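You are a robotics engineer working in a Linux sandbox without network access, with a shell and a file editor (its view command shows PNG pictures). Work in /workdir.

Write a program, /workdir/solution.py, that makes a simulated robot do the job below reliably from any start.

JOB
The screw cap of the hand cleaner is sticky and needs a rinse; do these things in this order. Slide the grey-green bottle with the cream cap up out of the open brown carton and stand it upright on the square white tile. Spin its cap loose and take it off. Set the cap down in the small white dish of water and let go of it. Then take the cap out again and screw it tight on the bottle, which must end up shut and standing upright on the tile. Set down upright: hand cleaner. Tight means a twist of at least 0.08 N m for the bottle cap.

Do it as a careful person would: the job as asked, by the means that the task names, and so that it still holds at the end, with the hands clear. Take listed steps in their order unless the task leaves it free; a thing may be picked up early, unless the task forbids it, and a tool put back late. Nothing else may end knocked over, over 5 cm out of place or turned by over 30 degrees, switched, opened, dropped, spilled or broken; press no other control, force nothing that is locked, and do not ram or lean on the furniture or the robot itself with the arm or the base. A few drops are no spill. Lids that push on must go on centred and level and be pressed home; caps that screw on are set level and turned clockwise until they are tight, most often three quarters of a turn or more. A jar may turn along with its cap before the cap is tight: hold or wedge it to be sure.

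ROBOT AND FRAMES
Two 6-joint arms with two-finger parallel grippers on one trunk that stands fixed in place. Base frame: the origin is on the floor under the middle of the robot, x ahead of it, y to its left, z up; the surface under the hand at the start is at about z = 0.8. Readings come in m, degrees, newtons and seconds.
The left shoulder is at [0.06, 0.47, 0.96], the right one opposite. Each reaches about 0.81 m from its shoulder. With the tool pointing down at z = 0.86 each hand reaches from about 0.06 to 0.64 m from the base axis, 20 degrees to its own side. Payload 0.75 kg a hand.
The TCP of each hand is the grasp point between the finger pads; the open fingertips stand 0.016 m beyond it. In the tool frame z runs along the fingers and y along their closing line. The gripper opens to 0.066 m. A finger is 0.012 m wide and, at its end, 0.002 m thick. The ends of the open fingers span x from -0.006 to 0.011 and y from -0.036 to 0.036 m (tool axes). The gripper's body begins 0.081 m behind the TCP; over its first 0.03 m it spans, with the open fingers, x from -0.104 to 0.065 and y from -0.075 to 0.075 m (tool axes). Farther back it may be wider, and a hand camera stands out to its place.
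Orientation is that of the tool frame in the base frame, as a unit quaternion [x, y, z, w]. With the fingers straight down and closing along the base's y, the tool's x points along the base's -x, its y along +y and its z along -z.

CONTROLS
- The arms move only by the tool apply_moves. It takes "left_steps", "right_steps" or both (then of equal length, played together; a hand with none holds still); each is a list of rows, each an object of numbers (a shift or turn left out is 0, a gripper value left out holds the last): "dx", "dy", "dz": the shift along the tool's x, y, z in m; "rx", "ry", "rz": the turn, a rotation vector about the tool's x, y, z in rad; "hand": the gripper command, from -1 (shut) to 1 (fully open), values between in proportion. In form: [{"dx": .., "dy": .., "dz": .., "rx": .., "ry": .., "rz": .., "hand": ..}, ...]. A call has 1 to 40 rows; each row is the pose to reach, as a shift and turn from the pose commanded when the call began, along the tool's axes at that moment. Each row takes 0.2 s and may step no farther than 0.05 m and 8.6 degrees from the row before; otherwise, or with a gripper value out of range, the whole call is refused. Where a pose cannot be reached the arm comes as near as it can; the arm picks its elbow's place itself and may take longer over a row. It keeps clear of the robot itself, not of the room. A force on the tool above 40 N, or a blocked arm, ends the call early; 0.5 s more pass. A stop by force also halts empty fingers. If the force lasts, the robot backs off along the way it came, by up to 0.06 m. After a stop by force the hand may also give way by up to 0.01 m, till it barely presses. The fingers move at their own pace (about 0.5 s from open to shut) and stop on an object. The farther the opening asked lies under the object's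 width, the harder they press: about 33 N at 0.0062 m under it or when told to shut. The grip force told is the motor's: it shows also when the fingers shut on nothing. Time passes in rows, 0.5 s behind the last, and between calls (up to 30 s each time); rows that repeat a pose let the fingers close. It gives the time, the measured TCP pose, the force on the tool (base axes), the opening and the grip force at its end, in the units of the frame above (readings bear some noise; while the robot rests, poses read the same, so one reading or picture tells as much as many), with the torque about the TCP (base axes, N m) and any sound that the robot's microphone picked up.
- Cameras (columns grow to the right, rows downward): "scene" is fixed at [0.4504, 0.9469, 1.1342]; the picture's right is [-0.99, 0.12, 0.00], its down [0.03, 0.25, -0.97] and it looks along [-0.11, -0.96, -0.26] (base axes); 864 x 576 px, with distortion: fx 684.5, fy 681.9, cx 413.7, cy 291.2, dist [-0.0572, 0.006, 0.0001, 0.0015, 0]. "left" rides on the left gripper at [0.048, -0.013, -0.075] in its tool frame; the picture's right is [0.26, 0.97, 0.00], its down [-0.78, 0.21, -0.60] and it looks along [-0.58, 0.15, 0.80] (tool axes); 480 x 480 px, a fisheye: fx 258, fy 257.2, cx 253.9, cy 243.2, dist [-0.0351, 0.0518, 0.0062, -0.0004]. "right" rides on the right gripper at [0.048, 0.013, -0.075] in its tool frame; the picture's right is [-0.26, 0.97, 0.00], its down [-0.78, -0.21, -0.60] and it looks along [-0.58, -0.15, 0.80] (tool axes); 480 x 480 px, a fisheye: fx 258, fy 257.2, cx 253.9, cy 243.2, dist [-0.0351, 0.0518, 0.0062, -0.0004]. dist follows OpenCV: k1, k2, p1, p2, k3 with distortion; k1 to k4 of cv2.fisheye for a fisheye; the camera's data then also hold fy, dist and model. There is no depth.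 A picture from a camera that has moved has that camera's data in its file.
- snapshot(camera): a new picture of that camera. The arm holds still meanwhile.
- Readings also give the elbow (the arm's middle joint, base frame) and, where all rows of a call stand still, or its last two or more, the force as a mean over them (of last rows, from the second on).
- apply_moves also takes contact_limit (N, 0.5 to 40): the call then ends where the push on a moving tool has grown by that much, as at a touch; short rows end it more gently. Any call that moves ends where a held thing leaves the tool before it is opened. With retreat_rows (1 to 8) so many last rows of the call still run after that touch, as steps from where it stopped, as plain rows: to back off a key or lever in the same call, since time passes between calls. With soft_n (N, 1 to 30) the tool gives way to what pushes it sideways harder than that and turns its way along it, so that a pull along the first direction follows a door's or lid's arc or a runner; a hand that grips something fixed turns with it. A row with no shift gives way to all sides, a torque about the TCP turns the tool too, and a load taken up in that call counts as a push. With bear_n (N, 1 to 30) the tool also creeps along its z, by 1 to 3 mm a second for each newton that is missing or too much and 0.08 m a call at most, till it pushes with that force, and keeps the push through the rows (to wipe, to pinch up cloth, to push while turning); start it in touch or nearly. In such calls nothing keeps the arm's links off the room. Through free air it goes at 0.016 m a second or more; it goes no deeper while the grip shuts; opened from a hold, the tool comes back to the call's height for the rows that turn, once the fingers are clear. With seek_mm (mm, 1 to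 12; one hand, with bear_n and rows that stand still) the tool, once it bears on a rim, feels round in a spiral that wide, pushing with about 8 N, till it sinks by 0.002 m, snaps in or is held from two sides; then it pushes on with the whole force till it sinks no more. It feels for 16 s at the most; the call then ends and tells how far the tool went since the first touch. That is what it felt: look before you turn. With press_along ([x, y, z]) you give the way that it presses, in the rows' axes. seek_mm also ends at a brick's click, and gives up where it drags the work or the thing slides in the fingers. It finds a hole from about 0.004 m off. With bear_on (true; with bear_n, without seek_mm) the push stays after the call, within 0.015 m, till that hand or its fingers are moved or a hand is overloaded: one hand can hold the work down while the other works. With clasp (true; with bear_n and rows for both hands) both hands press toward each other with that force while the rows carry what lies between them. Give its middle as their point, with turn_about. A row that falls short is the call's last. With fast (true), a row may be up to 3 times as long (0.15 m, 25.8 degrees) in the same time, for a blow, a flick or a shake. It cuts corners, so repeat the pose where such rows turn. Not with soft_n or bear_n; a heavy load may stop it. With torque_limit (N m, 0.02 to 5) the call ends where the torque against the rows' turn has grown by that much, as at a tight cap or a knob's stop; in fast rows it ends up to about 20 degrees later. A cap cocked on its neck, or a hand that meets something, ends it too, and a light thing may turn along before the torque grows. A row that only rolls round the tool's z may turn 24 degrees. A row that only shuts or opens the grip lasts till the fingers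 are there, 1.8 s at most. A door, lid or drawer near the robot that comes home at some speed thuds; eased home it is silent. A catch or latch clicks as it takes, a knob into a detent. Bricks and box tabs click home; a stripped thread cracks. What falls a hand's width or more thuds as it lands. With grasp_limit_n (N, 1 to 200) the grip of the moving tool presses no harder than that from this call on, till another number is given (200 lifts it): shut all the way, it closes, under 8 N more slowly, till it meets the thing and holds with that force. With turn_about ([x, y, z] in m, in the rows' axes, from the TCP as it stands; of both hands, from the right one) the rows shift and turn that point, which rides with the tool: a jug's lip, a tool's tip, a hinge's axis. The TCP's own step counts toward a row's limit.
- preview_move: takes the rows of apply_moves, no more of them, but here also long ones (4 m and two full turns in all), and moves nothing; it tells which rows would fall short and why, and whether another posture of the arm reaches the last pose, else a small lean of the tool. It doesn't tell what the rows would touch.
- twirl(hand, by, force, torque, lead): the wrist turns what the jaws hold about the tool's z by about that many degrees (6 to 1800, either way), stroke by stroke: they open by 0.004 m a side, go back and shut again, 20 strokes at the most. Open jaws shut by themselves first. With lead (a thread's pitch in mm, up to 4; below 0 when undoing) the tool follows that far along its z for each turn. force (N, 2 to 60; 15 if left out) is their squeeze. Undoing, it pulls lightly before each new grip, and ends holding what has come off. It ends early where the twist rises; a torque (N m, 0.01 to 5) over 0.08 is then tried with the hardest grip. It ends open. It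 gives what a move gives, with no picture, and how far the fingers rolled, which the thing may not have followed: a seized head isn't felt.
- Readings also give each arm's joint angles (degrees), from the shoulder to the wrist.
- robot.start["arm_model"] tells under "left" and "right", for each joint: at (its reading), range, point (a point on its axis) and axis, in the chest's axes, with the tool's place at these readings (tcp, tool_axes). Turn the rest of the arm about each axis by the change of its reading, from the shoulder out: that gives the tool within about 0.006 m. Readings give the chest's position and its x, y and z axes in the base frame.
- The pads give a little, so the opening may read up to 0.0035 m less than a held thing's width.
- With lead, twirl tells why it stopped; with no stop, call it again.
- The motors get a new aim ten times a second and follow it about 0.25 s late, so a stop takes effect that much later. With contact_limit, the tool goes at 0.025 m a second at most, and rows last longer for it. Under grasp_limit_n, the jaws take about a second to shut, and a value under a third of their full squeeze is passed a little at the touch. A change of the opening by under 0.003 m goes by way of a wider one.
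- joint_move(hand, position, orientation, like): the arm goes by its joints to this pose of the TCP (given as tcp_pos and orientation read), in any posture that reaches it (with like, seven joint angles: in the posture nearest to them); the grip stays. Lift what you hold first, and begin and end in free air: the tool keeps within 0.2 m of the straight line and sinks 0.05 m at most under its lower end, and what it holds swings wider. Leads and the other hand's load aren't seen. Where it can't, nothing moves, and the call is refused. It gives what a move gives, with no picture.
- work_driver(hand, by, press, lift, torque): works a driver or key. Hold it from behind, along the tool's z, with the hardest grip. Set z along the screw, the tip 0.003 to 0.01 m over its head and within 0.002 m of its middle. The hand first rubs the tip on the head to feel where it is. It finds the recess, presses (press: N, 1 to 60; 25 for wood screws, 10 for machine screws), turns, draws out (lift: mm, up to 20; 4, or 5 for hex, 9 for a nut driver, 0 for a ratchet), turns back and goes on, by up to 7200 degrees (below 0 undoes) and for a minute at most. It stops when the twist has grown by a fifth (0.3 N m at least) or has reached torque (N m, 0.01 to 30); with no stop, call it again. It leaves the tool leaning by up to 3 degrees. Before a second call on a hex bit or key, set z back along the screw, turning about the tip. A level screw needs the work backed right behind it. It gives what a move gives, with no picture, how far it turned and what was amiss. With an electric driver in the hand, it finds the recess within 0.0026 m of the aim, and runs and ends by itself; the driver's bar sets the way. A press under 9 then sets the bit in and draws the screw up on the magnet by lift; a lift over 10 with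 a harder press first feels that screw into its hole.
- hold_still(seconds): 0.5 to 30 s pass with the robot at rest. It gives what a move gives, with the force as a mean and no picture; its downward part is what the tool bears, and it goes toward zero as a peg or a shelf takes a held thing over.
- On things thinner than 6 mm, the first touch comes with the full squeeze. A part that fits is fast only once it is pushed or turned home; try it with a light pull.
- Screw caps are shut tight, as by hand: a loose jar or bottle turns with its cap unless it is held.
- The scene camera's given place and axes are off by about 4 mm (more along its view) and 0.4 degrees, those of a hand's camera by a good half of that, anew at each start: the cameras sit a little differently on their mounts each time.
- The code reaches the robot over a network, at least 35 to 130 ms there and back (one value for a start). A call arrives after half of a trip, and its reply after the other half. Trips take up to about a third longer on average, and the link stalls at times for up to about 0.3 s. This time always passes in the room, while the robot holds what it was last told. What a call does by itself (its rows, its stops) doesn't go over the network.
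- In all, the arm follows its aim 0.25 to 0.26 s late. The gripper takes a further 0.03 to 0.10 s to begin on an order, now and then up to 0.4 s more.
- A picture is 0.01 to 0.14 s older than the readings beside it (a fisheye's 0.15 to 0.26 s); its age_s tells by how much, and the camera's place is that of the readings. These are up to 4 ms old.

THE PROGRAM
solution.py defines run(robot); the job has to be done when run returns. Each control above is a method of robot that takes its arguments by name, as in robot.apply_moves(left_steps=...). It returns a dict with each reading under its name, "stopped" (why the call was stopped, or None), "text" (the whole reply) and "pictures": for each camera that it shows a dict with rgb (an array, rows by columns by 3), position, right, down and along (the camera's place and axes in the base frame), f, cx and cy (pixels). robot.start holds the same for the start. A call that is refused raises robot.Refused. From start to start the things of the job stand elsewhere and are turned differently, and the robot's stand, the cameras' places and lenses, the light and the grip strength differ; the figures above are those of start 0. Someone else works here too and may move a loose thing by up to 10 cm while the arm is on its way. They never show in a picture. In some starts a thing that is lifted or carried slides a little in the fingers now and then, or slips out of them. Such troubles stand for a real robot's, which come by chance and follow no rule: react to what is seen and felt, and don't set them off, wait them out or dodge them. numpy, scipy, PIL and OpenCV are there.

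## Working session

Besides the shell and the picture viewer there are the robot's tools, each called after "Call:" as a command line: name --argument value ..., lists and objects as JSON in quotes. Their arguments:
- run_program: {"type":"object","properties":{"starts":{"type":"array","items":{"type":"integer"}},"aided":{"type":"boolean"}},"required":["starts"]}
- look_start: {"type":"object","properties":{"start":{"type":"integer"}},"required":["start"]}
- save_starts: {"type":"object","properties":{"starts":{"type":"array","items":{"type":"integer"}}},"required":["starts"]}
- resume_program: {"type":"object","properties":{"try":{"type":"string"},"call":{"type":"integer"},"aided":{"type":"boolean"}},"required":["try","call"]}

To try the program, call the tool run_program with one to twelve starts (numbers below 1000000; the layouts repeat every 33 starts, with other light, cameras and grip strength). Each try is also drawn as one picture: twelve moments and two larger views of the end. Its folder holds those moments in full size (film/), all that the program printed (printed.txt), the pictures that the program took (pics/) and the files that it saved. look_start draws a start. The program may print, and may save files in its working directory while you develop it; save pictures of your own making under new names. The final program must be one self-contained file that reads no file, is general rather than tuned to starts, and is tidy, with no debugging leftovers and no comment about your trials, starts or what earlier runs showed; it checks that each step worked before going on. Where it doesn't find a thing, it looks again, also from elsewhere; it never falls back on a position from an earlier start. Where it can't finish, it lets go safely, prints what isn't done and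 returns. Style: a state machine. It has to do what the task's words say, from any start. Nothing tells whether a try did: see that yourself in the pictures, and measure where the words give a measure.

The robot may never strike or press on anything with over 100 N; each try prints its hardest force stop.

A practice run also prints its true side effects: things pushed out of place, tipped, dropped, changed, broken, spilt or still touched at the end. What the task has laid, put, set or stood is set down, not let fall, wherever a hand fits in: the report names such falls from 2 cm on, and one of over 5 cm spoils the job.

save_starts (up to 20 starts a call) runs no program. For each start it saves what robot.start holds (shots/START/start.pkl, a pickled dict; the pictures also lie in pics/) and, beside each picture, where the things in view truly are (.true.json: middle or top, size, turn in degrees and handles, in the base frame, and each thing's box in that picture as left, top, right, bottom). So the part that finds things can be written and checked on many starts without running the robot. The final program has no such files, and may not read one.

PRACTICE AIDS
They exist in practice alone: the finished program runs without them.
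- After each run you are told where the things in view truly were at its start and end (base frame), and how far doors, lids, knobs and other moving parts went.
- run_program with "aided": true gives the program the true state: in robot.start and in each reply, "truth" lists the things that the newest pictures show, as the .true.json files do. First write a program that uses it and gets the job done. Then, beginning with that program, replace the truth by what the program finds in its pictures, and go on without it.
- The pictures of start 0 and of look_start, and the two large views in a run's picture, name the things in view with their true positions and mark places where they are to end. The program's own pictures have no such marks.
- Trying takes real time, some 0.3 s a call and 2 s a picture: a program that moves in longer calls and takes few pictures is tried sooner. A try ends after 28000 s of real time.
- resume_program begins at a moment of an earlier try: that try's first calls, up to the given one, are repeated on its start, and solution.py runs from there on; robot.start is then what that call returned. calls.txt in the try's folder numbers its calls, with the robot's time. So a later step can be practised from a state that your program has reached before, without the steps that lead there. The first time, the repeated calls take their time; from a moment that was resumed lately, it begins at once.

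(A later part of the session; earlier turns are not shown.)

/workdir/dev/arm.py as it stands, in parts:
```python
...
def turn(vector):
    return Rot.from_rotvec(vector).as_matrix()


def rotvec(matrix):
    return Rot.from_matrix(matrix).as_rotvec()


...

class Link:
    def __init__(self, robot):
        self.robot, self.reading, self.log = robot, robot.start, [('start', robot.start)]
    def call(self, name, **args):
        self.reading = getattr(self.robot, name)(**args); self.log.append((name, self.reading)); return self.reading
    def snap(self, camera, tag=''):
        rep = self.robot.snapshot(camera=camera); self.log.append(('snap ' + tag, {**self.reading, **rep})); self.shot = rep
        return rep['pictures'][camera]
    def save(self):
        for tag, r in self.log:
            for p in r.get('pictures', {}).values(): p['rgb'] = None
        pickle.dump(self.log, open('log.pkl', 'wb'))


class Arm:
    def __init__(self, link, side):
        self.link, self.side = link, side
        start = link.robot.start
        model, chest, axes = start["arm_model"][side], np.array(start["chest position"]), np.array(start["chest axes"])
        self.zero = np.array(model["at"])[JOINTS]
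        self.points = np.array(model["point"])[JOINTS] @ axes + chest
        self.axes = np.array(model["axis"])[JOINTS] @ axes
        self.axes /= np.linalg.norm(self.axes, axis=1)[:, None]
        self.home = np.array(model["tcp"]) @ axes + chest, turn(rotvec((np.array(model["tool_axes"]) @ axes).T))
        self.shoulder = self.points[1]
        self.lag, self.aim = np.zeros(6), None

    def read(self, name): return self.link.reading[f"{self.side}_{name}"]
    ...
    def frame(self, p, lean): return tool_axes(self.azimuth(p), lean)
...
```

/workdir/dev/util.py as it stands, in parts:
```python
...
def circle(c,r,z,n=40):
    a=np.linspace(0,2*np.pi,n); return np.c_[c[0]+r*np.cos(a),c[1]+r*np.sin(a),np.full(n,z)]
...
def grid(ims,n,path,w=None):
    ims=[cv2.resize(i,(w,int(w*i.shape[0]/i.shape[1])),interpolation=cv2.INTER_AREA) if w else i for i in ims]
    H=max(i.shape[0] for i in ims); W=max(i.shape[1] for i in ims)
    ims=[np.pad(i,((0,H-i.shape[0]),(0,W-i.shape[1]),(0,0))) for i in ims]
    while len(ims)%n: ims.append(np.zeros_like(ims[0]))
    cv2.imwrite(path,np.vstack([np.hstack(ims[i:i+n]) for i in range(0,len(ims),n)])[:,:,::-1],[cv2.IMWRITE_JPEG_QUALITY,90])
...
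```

View /workdir/v/a.jpg

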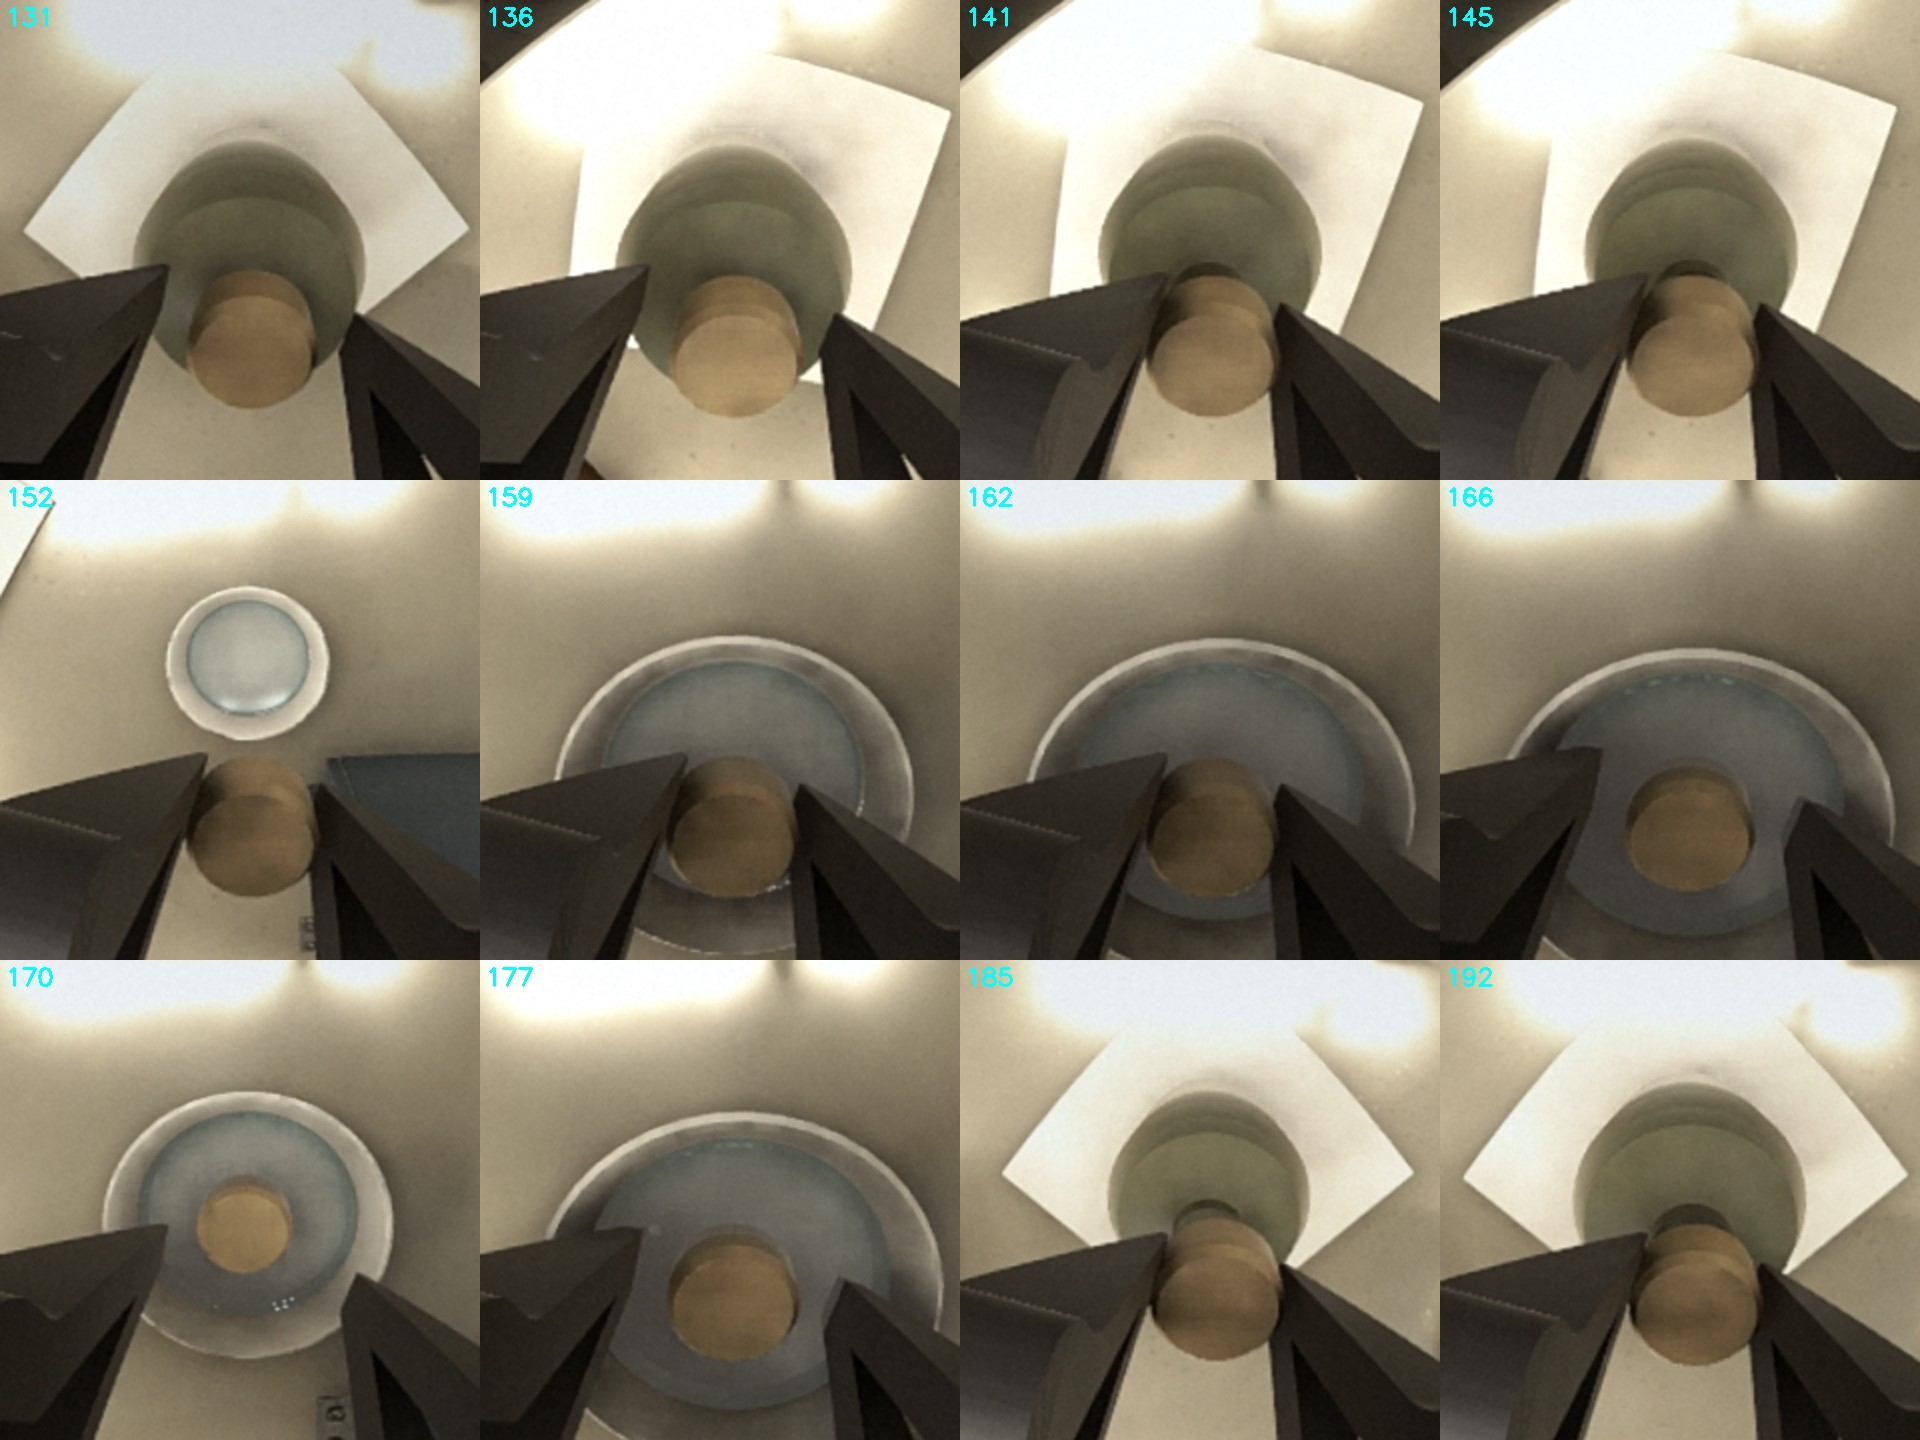

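```bash
cd /workdir/dev; cat > vision.py <<'E'
OPPONENT = np.float32([[0.33, 2.0, 0.6], [0.33, -2.0, 0.6], [0.33, 0.0, -1.2]])
FINGER = np.array([[-0.006, 0.0, 0.016], [0.011, 0.0, 0.016], [-0.006, 0.003, 0.016], [0.011, 0.003, 0.016],
                   [-0.027, 0.0, -0.045], [0.027, 0.0, -0.045], [-0.027, 0.028, -0.045], [0.027, 0.028, -0.045]])


def unit(vectors):
    return vectors / np.maximum(np.linalg.norm(vectors, axis=-1, keepdims=True), 1e-9)


class Picture:
    """A camera picture with its lens, its edges and a mask of the pixels that nothing near hides."""

    def __init__(self, data, mount=np.zeros(3)):
        self.data = data
        self.axes = np.array([data["right"], data["down"], data["along"]])
        self.eye = np.array(data["position"]) + mount @ self.axes
        self.rgb = cv2.GaussianBlur(np.float32(data["rgb"]), (0, 0), 0.7)
        self.colour = self.rgb @ OPPONENT
        self.free = np.ones(self.rgb.shape[:2], np.uint8)
        self.fields = {}

    def project(self, points):
        x, y, z = np.moveaxis((points - self.eye) @ self.axes.T, -1, 0)
        k = self.data["dist"]
        if self.data["model"] == "fisheye":
            radius = np.hypot(x, y)
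            angle = np.arctan2(radius, z)
            gain = angle * np.polyval([*k[3::-1], 1], np.minimum(angle, 1.3) ** 2) / np.maximum(radius, 1e-9)
            u, v = x * gain, y * gain
        else:
            a, b = x / np.maximum(z, 0.01), y / np.maximum(z, 0.01)
            square = np.minimum(a * a + b * b, 1.5)
            gain = np.polyval([k[4], k[1], k[0], 1], square)
            u = a * gain + 2 * k[2] * a * b + k[3] * (square + 2 * a * a)
            v = b * gain + 2 * k[3] * a * b + k[2] * (square + 2 * b * b)
        return np.stack([u * self.data["f"] + self.data["cx"], v * self.data["fy"] + self.data["cy"]], -1)

    def hide(self, corners):
        """Masks the convex body with these corners."""
        share = np.linspace(0, 1, 6)[:, None, None, None]
        pixels = self.project(share * corners[:, None] + (1 - share) * corners).reshape(-1, 2)
        cv2.fillConvexPoly(self.free, cv2.convexHull(np.int32(np.round(pixels))), 0)
        self.fields = {}

    @staticmethod
    def sample(image, pixels):
        pixels = np.float32(pixels if pixels.ndim == 3 else pixels[None])
        return cv2.remap(image, pixels, None, cv2.INTER_LINEAR, borderValue=0)

    def field(self, blur):
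        """Edge directions as doubled angles, of length near 1 on a clear edge."""
        if blur not in self.fields:
            smooth = cv2.GaussianBlur(self.colour, (0, 0), 0.8)
            gx, gy = cv2.Sobel(smooth, -1, 1, 0, scale=1 / 8), cv2.Sobel(smooth, -1, 0, 1, scale=1 / 8)
            xx, yy, xy = (gx * gx).sum(2), (gy * gy).sum(2), (gx * gy).sum(2)
            field = np.dstack([xx - yy, 2 * xy]) * (self.free / (xx + yy + 12))[..., None]
            self.fields[blur] = cv2.GaussianBlur(np.float32(field), (0, 0), blur) if blur else np.float32(field)
        return self.fields[blur]

    def trace(self, points, tangents):
        """Pixels of outline points and the outline's normals there."""
        pixels = self.project(points)
        along = unit(self.project(points + 1e-4 * tangents) - pixels)
        return pixels, np.stack([-along[..., 1], along[..., 0]], -1)


class Lathe:
    """A turned shape, given as (radius, height, weight of the crease there) from the bottom up."""

    def __init__(self, profile, solid=True):
        self.profile, self.solid = np.array(profile, float), solid

    def outline(self, eye):
        """Points, tangents and weights of the edges that show from the eye, all in the shape's frame."""
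        r, z, crease = self.profile.T
        out, up, distance, bearing = np.diff(z), -np.diff(r), np.hypot(*eye[:2]), np.arctan2(eye[1], eye[0])
        level = out * r[1:] - up * (eye[2] - z[1:])
        edges = []
        for k in range(1, len(r) - 1):
            angles = np.linspace(0, 2 * np.pi, int(16 + 1100 * r[k]), endpoint=False)
            below, above = (out[j] * distance * np.cos(angles) > level[j] for j in (k - 1, k))
            weights = np.where(below != above, 1.0, below * crease[k])
            edges += [(r[k], z[k], a, 0, 0, w) for a, w in zip(angles, weights) if w > 0]
        for k in np.flatnonzero(np.abs(level) < np.abs(out) * distance):
            grazing, count = np.arccos(level[k] / (out[k] * distance)), int(np.hypot(out[k], up[k]) / 0.004)
            edges += [(r[k] - f * up[k], z[k] + f * out[k], a, -up[k], out[k], 1)
                      for f in (np.arange(count) + 0.5) / max(count, 1) for a in (grazing, -grazing)]
        radius, height, angle, flare, rise, weights = np.array(edges).T
        cos, sin, level = np.cos(angle + bearing), np.sin(angle + bearing), rise == 0
        points = np.c_[radius * cos, radius * sin, height]
        tangents = unit(np.c_[flare * cos - level * sin, flare * sin + level * cos, rise])
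        if self.solid:
            rays = points + unit(eye - points) * np.arange(0.002, 0.12, 0.002)[:, None, None]
            weights *= (np.hypot(rays[..., 0], rays[..., 1]) > np.interp(rays[..., 2], z, r) - 0.0003).all(0)
        return points[weights > 0], tangents[weights > 0], weights[weights > 0]


class Wire:
    """A shape of straight edges, each given by its two ends."""

    def __init__(self, segments, spacing):
        rows = [(a + f * (b - a), unit(b - a)) for a, b in np.array(segments, float)
                for f in np.linspace(0.08, 0.92, max(2, int(np.linalg.norm(b - a) / spacing)))]
        self.points, self.tangents = np.array(rows).transpose(1, 0, 2)

    def outline(self, eye):
        return self.points, self.tangents, np.ones(len(self.points))


def agreement(picture, shape, pos, rot, changes, blur):
    """How well the outline lies on edges, for each change (shift, turn) of the pose."""
    points, tangents, weights = shape.outline((picture.eye - pos) @ rot)
    turns = (turn(changes[:, 3:]) @ rot).transpose(0, 2, 1)
    pixels, normals = picture.trace(points @ turns + (pos + changes[:, :3])[:, None], tangents @ turns)
    field, (nx, ny) = picture.sample(picture.field(blur), pixels), np.moveaxis(normals, -1, 0)
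    shown = picture.sample(picture.free, pixels) @ weights
    return (field[..., 0] * (nx * nx - ny * ny) + field[..., 1] * 2 * nx * ny) @ weights / np.maximum(shown, 0.5 * weights.sum())


def refine(picture, shape, pos, rot, prior, spread, spans=(6, 4, 3, 2, 2, 2)):
    """Draws the outline onto the nearest edges; the prior pose holds it within about the spread."""
    for span in spans:
        points, tangents, weights = shape.outline((picture.eye - pos) @ rot)
        arms = points @ rot.T
        pixels, normals = picture.trace(arms + pos, tangents @ rot.T)
        steps = np.arange(-span - 1, span + 1.1, 0.5)
        across = pixels[:, None] + steps[:, None] * normals[:, None]
        sideways = normals[:, None, ::-1] * [-1, 1]
        colours = sum(picture.sample(picture.colour, across + k * sideways) for k in (-1.5, 0, 1.5)) / 3
        strength = np.linalg.norm(colours[:, 2:] - colours[:, :-2], axis=2)
        left, mid, right = strength[:, :-2], strength[:, 1:-1], strength[:, 2:]
        peaks = np.sqrt(mid) * (mid >= left) * (mid >= right) * picture.sample(picture.free, across)[:, 2:-2]
        pick = np.arange(len(peaks)), (peaks * np.exp(-0.5 * (steps[2:-2] / (0.7 * span)) ** 2)).argmax(1)
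        misses = steps[2:-2][pick[1]] + 0.25 * (right - left)[pick] / np.maximum((2 * mid - left - right)[pick], 1e-6)
        weights = weights * peaks[pick] ** 4 / (peaks[pick] ** 4 + 25)
        slopes = np.stack([((picture.project(arms + pos + 1e-4 * e) - pixels) * normals).sum(1) / 1e-4 for e in np.eye(3)], 1)
        slopes, misses = np.c_[slopes, np.cross(arms, slopes)], np.where(weights > 0, misses, 0)
        drift, change = np.r_[pos - prior[0], rotvec(rot @ prior[1].T)], np.zeros(6)
        for _ in range(4):
            trust = 0.5 * weights / (1 + ((misses - slopes @ change) / (0.3 * span)) ** 2)
            change = np.linalg.solve(slopes.T * trust @ slopes + np.diag(spread ** -2.0), slopes.T * trust @ misses - drift / spread ** 2)
        pos, rot = pos + change[:3], turn(change[3:]) @ rot
    return pos, rot


def locate(picture, shape, pos, rot, shift, tilt, twist=0.1, draws=2500):
    """Best pose of the shape within about this shift (m) and tilt (degrees) of the guess, and its score."""
    spread, random = np.r_[np.ones(3) * shift, np.radians([tilt, tilt, twist])], np.random.default_rng(0)
    changes = random.normal(size=(draws, 6)) * spread
    for blur, jitter in ((3.5, 0.25), (2.0, 0.1), (1.0, 0)):
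        scores = agreement(picture, shape, pos, rot, changes, blur)
        best = changes[np.argsort(-scores)[:24]]
        changes = np.vstack([best, np.repeat(best, draws // 60, 0) + random.normal(size=(draws // 60 * 24, 6)) * spread * jitter])
    poses = [refine(picture, shape, pos + c[:3], turn(c[3:]) @ rot, (pos, rot), spread) for c in best[:12:3]]
    scores = [agreement(picture, shape, *pose, np.zeros((1, 6)), 0)[0] for pose in poses]
    return *poses[int(np.argmax(scores))], max(scores)
E
cat > vt.py <<'E'
import sys,time,os
from util import *
src=open('/workdir/dev/arm.py').read(); exec(src[:src.index('class Link')]); exec(open('/workdir/dev/vision.py').read())
def load(run,i):
    f=glob.glob(f'/workdir/runs/{run}*/pics/{i:03d}_*.png')[0]; d=json.load(open(f[:-3]+'json')); d['rgb']=cv2.imread(f)[:,:,::-1].copy(); return d
def draw(pic,items,S=3,size=200,label=''):
    uv=[pic.project(sh.outline((pic.eye-p)@R)[0]@R.T+p) for sh,p,R in items]
    a=np.vstack(uv); c=(a.min(0)+a.max(0))/2; size=int(max(np.ptp(a,axis=0).max()*1.15,80)); S=480/size
    M=np.array([[S,0,240-S*c[0]],[0,S,240-S*c[1]]]); rgb=pic.data['rgb'].copy(); rgb[...,2]=np.where(pic.free==0,np.minimum(255,rgb[...,2].astype(int)+50),rgb[...,2])
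    im=cv2.warpAffine(rgb,M,(480,480),flags=cv2.INTER_CUBIC)
    for u,col in zip(uv,[(255,0,0),(0,255,255),(255,0,255),(0,0,255)]):
        for q in u@M[:,:2].T+M[:,2]: cv2.circle(im,(int(round(q[0])),int(round(q[1]))),1,col,-1)
    cv2.putText(im,label,(5,20),0,0.6,(0,255,0),2); return im
E
python - <<'E'
import json,glob
print(json.load(open('/workdir/runs/013_start30/pics/018_left.json')))
E
```

```text
{'position': [0.4716, -0.0029, 0.9207], 'right': [0.6504, 0.7237, -0.2305], 'down': [-0.0254, 0.324, 0.9457], 'along': [0.7592, -0.6092, 0.2291], 'f': 258.0, 'cx': 253.9, 'cy': 243.2, 'fy': 257.2, 'dist': [-0.0351, 0.0518, 0.0062, -0.0004], 'model': 'fisheye', 'age_s': 0.199}
```

```bash
cd /workdir/dev; cat > t1.py <<'E'
from vt import *
def bottle(q):
    prof=[(0,0,0),(q['rf'],0,0),(q['r'],q['zf'],0),(q['r'],q['z1'],0),(q['r2'],q['z2'],0.7),(q['rn'],q['z3'],0),(q['rn'],q['zc'],0),(q['rc'],q['zc'],0),(q['rc'],q['zt']-q['ch'],0.5),(q['rc']-q['ch'],q['zt'],0.3),(0,q['zt'],0)]
    return Lathe(np.array(prof)-[0,0.132,0])
q=dict(rf=0.030,zf=0.002,r=0.031,z1=0.10,r2=0.026,z2=0.116,rn=0.011,z3=0.124,zc=0.1245,rc=0.0125,zt=0.1395,ch=0.001)
def mask(pic,width):
    d=pic.data; A=pic.axes; T=np.array([[0.26,0.97,0],[-0.78,0.21,-0.6],[-0.58,0.15,0.8]]); U,_,V=np.linalg.svd(T); T=U@V
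    R=A.T@T; p=np.array(d['position'])-R@[0.048,-0.013,-0.075]
    for s in (1,-1): pic.hide((FINGER+[0,width/2-0.001,0])*[1,s,1]@R.T+p)
    return p,R
cases=[('013_start30',8,(.545,-.062,.936),.066),('013_start30',12,(.545,-.062,.936),.066),('013_start30',18,(.545,-.062,.936),.066),('013_start30',36,(.452,.121,.938),.066),('013_start30',39,(.452,.121,.938),.066),
('013_start30',43,(.452,.121,.938),.066),('013_start30',47,(.452,.121,.938),.066),('013_start30',52,(.452,.121,.938),.038),('007',7,(.495,-.112,.936),.066),('007',45,(.419,.095,.938),.066),('007',50,(.419,.095,.938),.066),('007',55,(.419,.095,.938),.066)]
if __name__=='__main__':
    ims=[]; B=bottle(q)
    for run,i,p,w in cases:
        pic=Picture(load(run,i)); mask(pic,w); t=time.time()
        pos,R,s=locate(pic,B,np.array(p),np.eye(3),0.01,3); print(run,i,np.round((pos-p)*1000,1),np.round(np.degrees(rotvec(R)),1),round(s,2),round(time.time()-t,2))
        ims.append(draw(pic,[(B,pos,R)],label=f'{i} {s:.2f}'))
    grid(ims,4,'/workdir/v/a.jpg')
E
python t1.py
```

```text
013_start30 8 [4.4 5.3 3.5] [-2.1 -1.6  0. ] 0.62 0.37
013_start30 12 [5.7 5.1 1.6] [-0.1  1.2  0. ] 0.62 0.25
013_start30 18 [4.4 6.6 1.4] [-0.4  0.5  0. ] 0.62 0.22
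013_start30 36 [4.3 7.5 1.7] [-0.1  0.2  0. ] 0.74 0.22
013_start30 39 [3.8 7.  3.7] [-1.3 -1.6  0. ] 0.77 0.29
013_start30 43 [-3.8 -6.5 -3.3] [-2.1  1.5  0. ] 0.88 0.32
013_start30 47 [-3.2 -4.6 -2.3] [-2.   1.7  0. ] 0.8 0.3
013_start30 52 [-4.1 -3.1 -0.5] [-2.1  1.1  0. ] 0.7 0.28
007 7 [ 5.4 -1.8 -4.6] [ 2.1 -1.6  0. ] 0.58 0.27
007 45 [ 1.8 -0.9 -8.3] [0.2 0.1 0. ] 0.82 0.37
007 50 [ 1.9 -0.7 -8. ] [0.4 0.2 0. ] 0.74 0.36
007 55 [ 1.6  0.  -6.5] [-0.3 -0.2 -0. ] 0.69 0.32
```

View /workdir/v/a.jpg

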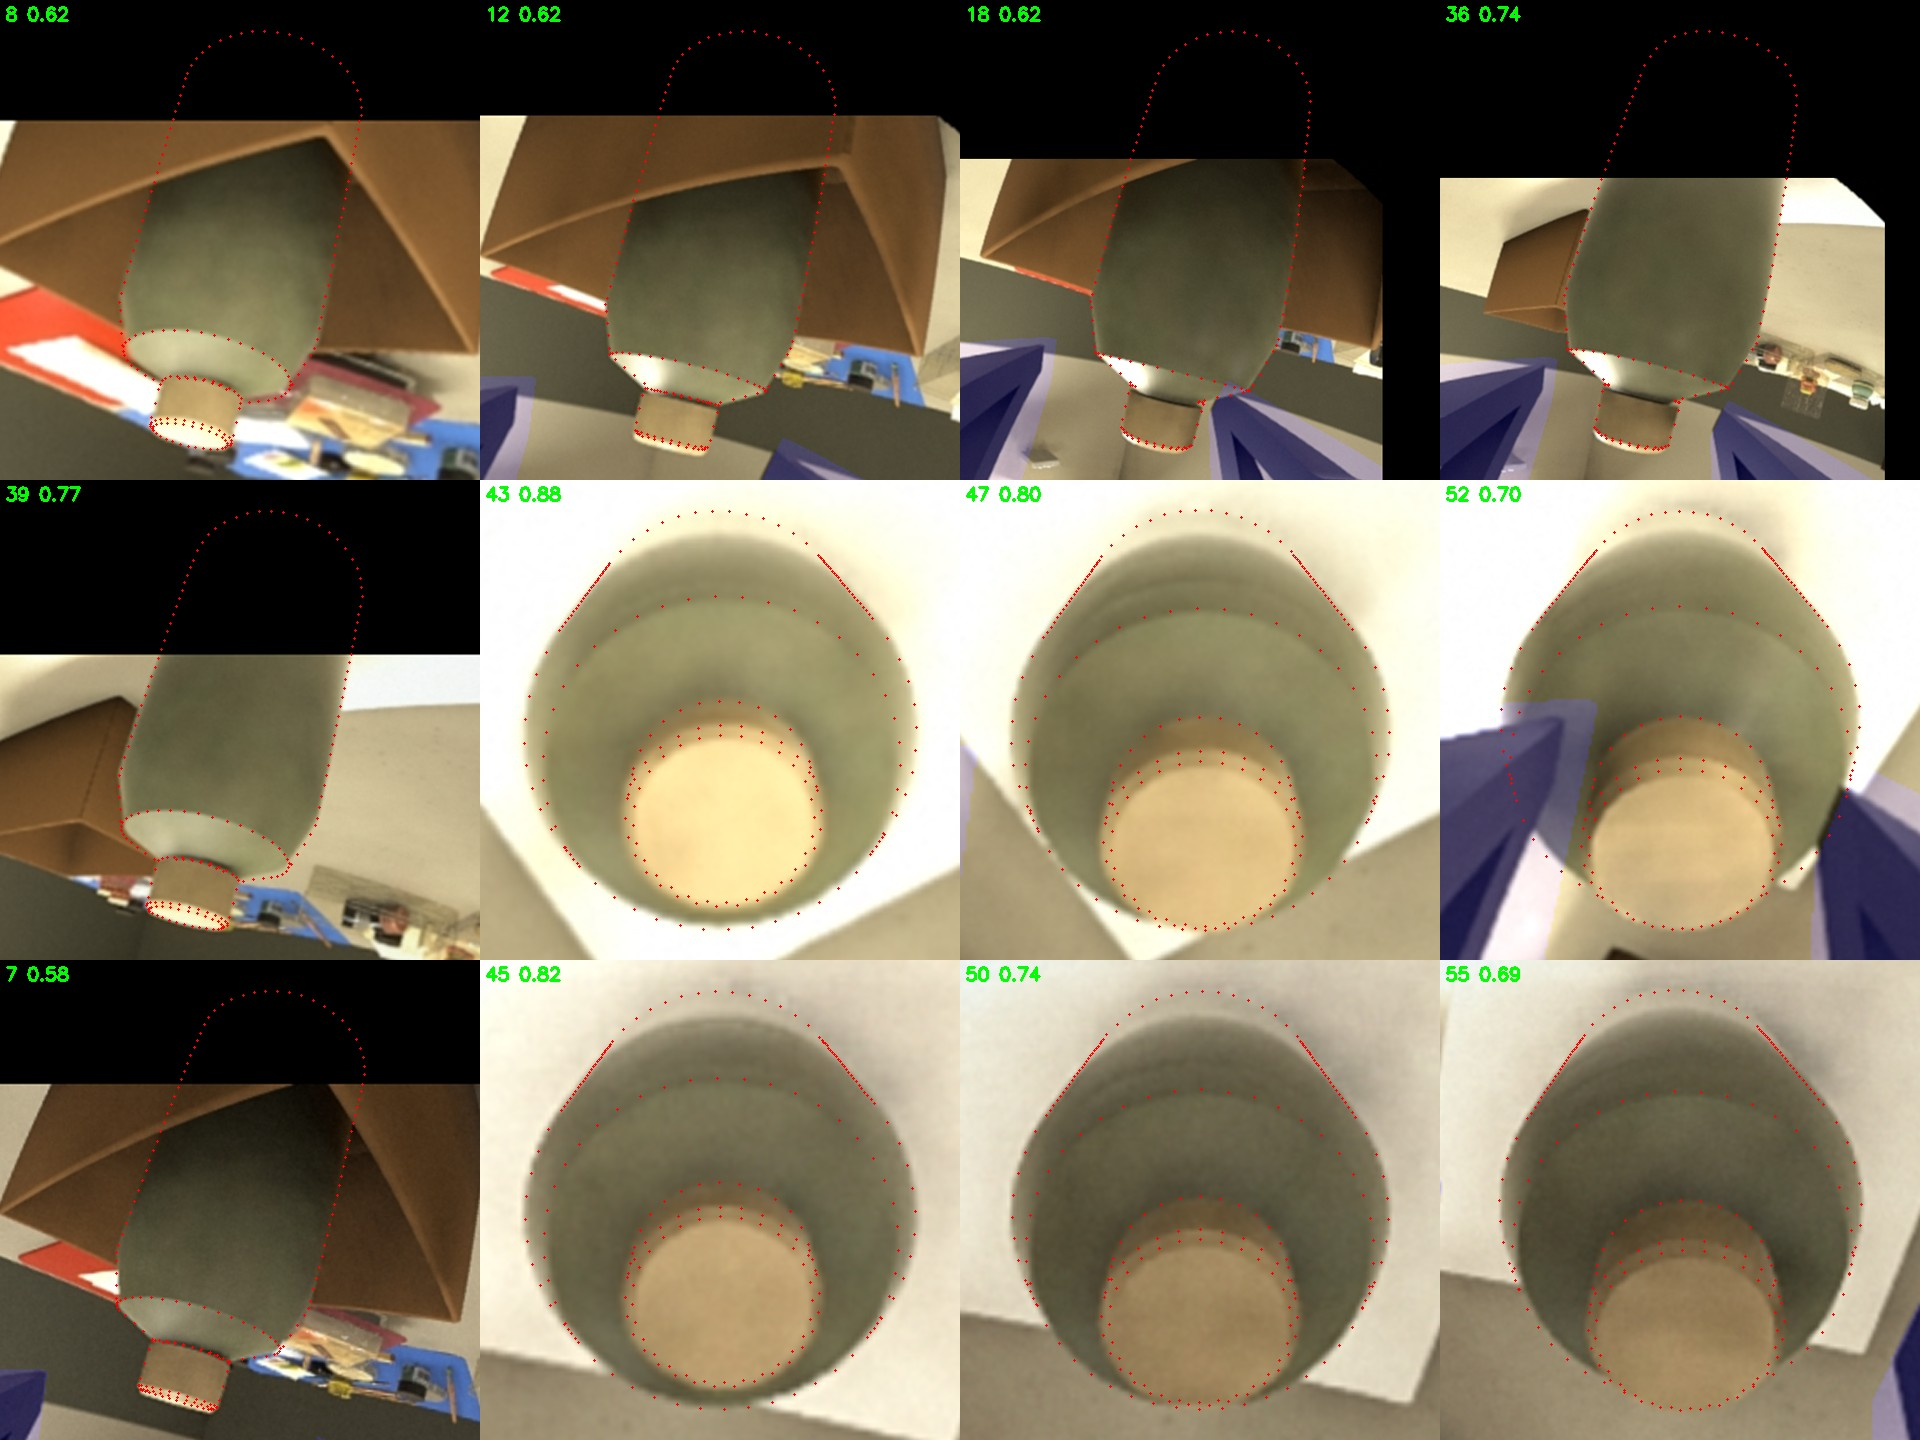

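```bash
cd /workdir/dev; cat > t2.py <<'E'
from t1 import *
ims=[]; B=bottle(q)
for run,i,p in [('013_start30',40,(.452,.121,.938)),('007',41,(.419,.095,.938)),('010',149,(.409,.102,.938)),('007',25,(.419,.102,1.044))]:
    pic=Picture(load(run,i)); pos,R,s=locate(pic,B,np.array(p),np.eye(3),0.01,1); print(run,i,np.round((pos-p)*1000,1),np.round(np.degrees(rotvec(R)),1),round(s,2))
    ims.append(draw(pic,[(B,pos,R)],label=f'{i} {s:.2f}'))
grid(ims,4,'/workdir/v/a.jpg')
E
python t2.py
```

```text
013_start30 40 [-10.8   8.5   0.1] [ 0.3 -0.1  0. ] 0.65
007 41 [-15.8  -5.3   0.9] [-0.2  0.6 -0. ] 0.82
010 149 [-16.3  -4.9   0.6] [-0.2  0.4 -0. ] 0.56
007 25 [-10.8  -4.7   4.1] [-2.1  0.5  0. ] 0.61
```

View /workdir/v/a.jpg

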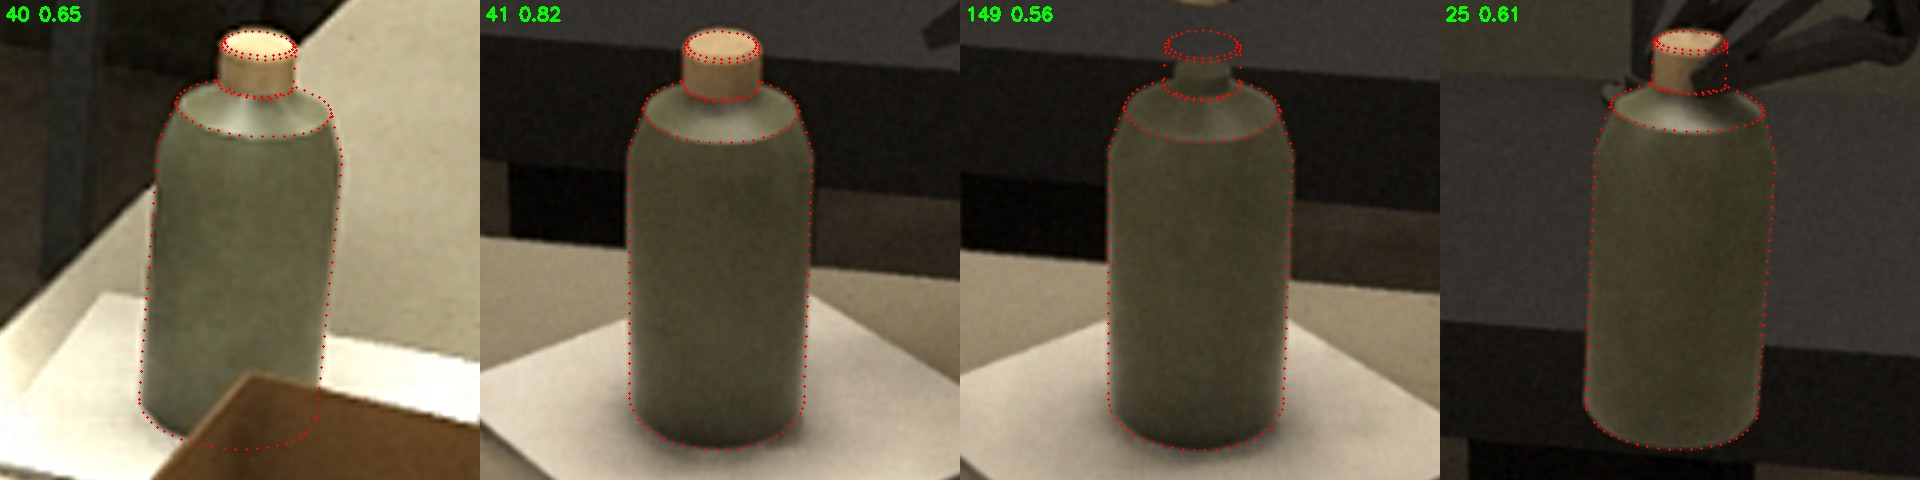

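```bash
cd /workdir/dev; python - <<'E'
s=open('vision.py').read()
s=s.replace('''            grazing, count = np.arccos(level[k] / (out[k] * distance)), int(np.hypot(out[k], up[k]) / 0.004)
''','''            grazing, side = np.arccos(level[k] / (out[k] * distance)), distance / np.hypot(distance, eye[2] - z[k])
            count = int(np.hypot(side * out[k], up[k]) / 0.003)
''')
s=s.replace('''        pos, rot = pos + change[:3], turn(change[3:]) @ rot
    return pos, rot
''','''        pos, rot = pos + change[:3], turn(change[3:]) @ rot
    refine.debug = points, normals, pixels, misses - slopes @ change, weights
    return pos, rot
''')
open('vision.py','w').write(s)
E
cat > t3.py <<'E'
from t1 import *
def bottle(q):
    prof=[(q['r'],0.07,0),(q['r'],q['z1'],0),(q['r2'],q['z2'],0.7),(q['rn'],q['z3'],0),(q['rn'],q['zc'],0),(q['rc'],q['zc'],0),(q['rt'],q['zt'],0.7),(0,q['zt'],0)]
    return Lathe(np.array(prof)-[0,0.1315,0])
q=dict(r=0.031,z1=0.10,r2=0.026,z2=0.116,rn=0.011,z3=0.1235,zc=0.124,rc=0.0125,rt=0.0122,zt=0.139)
cases=cases[1:4]+cases[5:]+[('013_start30',i,(.451,.119,.938),.038) for i in (60,64,68,72)]+[('007',14,(.495,-.112,.936),.066),('007',38,(.419,.095,.938),.066),('007',40,(.419,.095,.938),.066)]
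D=[]
for run,i,p,w in cases:
    pic=Picture(load(run,i)); mask(pic,w); pos,R,s=locate(pic,bottle(q),np.array(p),np.eye(3),0.01,3); D.append([pic,np.array(p),pos,R])
spread=np.r_[[0.01]*3,np.radians([3,3,0.1])]
def cost(q,keep=False):
    B=bottle(q); c=0
    for d in D:
        pos,R=refine(d[0],B,d[2],d[3],(d[1],np.eye(3)),spread,spans=(3,2,2)); _,_,_,m,w=refine.debug
        c+=(w*np.log1p((m/0.5)**2)).sum()/w.sum()
        if keep: d[2:]=pos,R
    return c/len(D)
best=cost(q,True); print(best)
for step in (0.0008,0.0004,0.0004,0.0002,0.0002):
    for k in ('z1','r2','z2','zc','rt','rc','zt'):
        for sg in (1,-1):
            while True:
                q2={**q,k:q[k]+sg*step*(0.4 if k[0]=='r' else 1)}; q2['z3']=q2['zc']-0.0005; c=cost(q2)
                if c<best-1e-3: q=q2; best=cost(q,True)
                else: break
    print(round(best,3),{k:round(v*1000,1) for k,v in q.items()})
B=bottle(q)
for d,c in zip(D,cases): print(c[1],np.round((d[2]-d[1])*1000,1),np.round(np.degrees(rotvec(d[3])),1))
grid([draw(d[0],[(B,d[2],d[3])]) for d in D[:12]],4,'/workdir/v/a.jpg')
E
time python t3.py
```

```text
0.7494804584230734
0.542 {'r': 31.0, 'z1': 100.0, 'r2': 25.4, 'z2': 116.0, 'rn': 11.0, 'z3': 123.5, 'zc': 124.0, 'rc': 12.2, 'rt': 12.5, 'zt': 139.0}
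0.467 {'r': 31.0, 'z1': 99.2, 'r2': 25.2, 'z2': 116.4, 'rn': 11.0, 'z3': 123.5, 'zc': 124.0, 'rc': 12.2, 'rt': 12.7, 'zt': 138.6}
0.467 {'r': 31.0, 'z1': 99.2, 'r2': 25.2, 'z2': 116.4, 'rn': 11.0, 'z3': 123.5, 'zc': 124.0, 'rc': 12.2, 'rt': 12.7, 'zt': 138.6}
0.455 {'r': 31.0, 'z1': 99.2, 'r2': 25.2, 'z2': 116.2, 'rn': 11.0, 'z3': 123.3, 'zc': 123.8, 'rc': 12.2, 'rt': 12.7, 'zt': 138.6}
0.453 {'r': 31.0, 'z1': 99.0, 'r2': 25.2, 'z2': 116.2, 'rn': 11.0, 'z3': 123.3, 'zc': 123.8, 'rc': 12.2, 'rt': 12.7, 'zt': 138.6}
12 [3.6 6.5 2.1] [-1.1 -0.5  0. ]
18 [3.7 7.  1. ] [-0.8 -0.1  0. ]
36 [3.1 8.1 1.4] [-0.5 -0.5 -0. ]
43 [-4.2 -6.3 -2.6] [-2.1  1.5  0. ]
47 [-3.6 -4.5 -1.8] [-1.9  1.5 -0. ]
52 [-4.1 -3.2 -1.4] [-1.7  1.4 -0. ]
7 [ 4.5 -0.6 -5. ] [ 0.9 -2.5 -0. ]
45 [ 1.5 -0.8 -7.6] [0.2 0.1 0. ]
50 [ 1.6 -0.5 -7.4] [0.3 0.3 0. ]
55 [ 1.5  0.  -7.1] [0.3 0.4 0. ]
60 [-6.1 -8.1 -1.4] [-1.6  1.5 -0. ]
64 [-2.9 -7.4 -1.3] [-2.3  1.6  0. ]
68 [-5.1 -6.8 -0.8] [-1.6  1.5 -0. ]
72 [-2.  -5.4 -1.4] [-2.3  1.6 -0. ]
14 [ 3.2 -1.8 -5. ] [ 1.6 -1.9 -0. ]
38 [ 3.2 -0.8 -4. ] [ 1.6 -1.6 -0. ]
40 [ 3.  -1.2 -4.8] [ 2.2 -0.8 -0. ]
real	0m10.176s
user	0m9.825s
sys	0m0.483s
```

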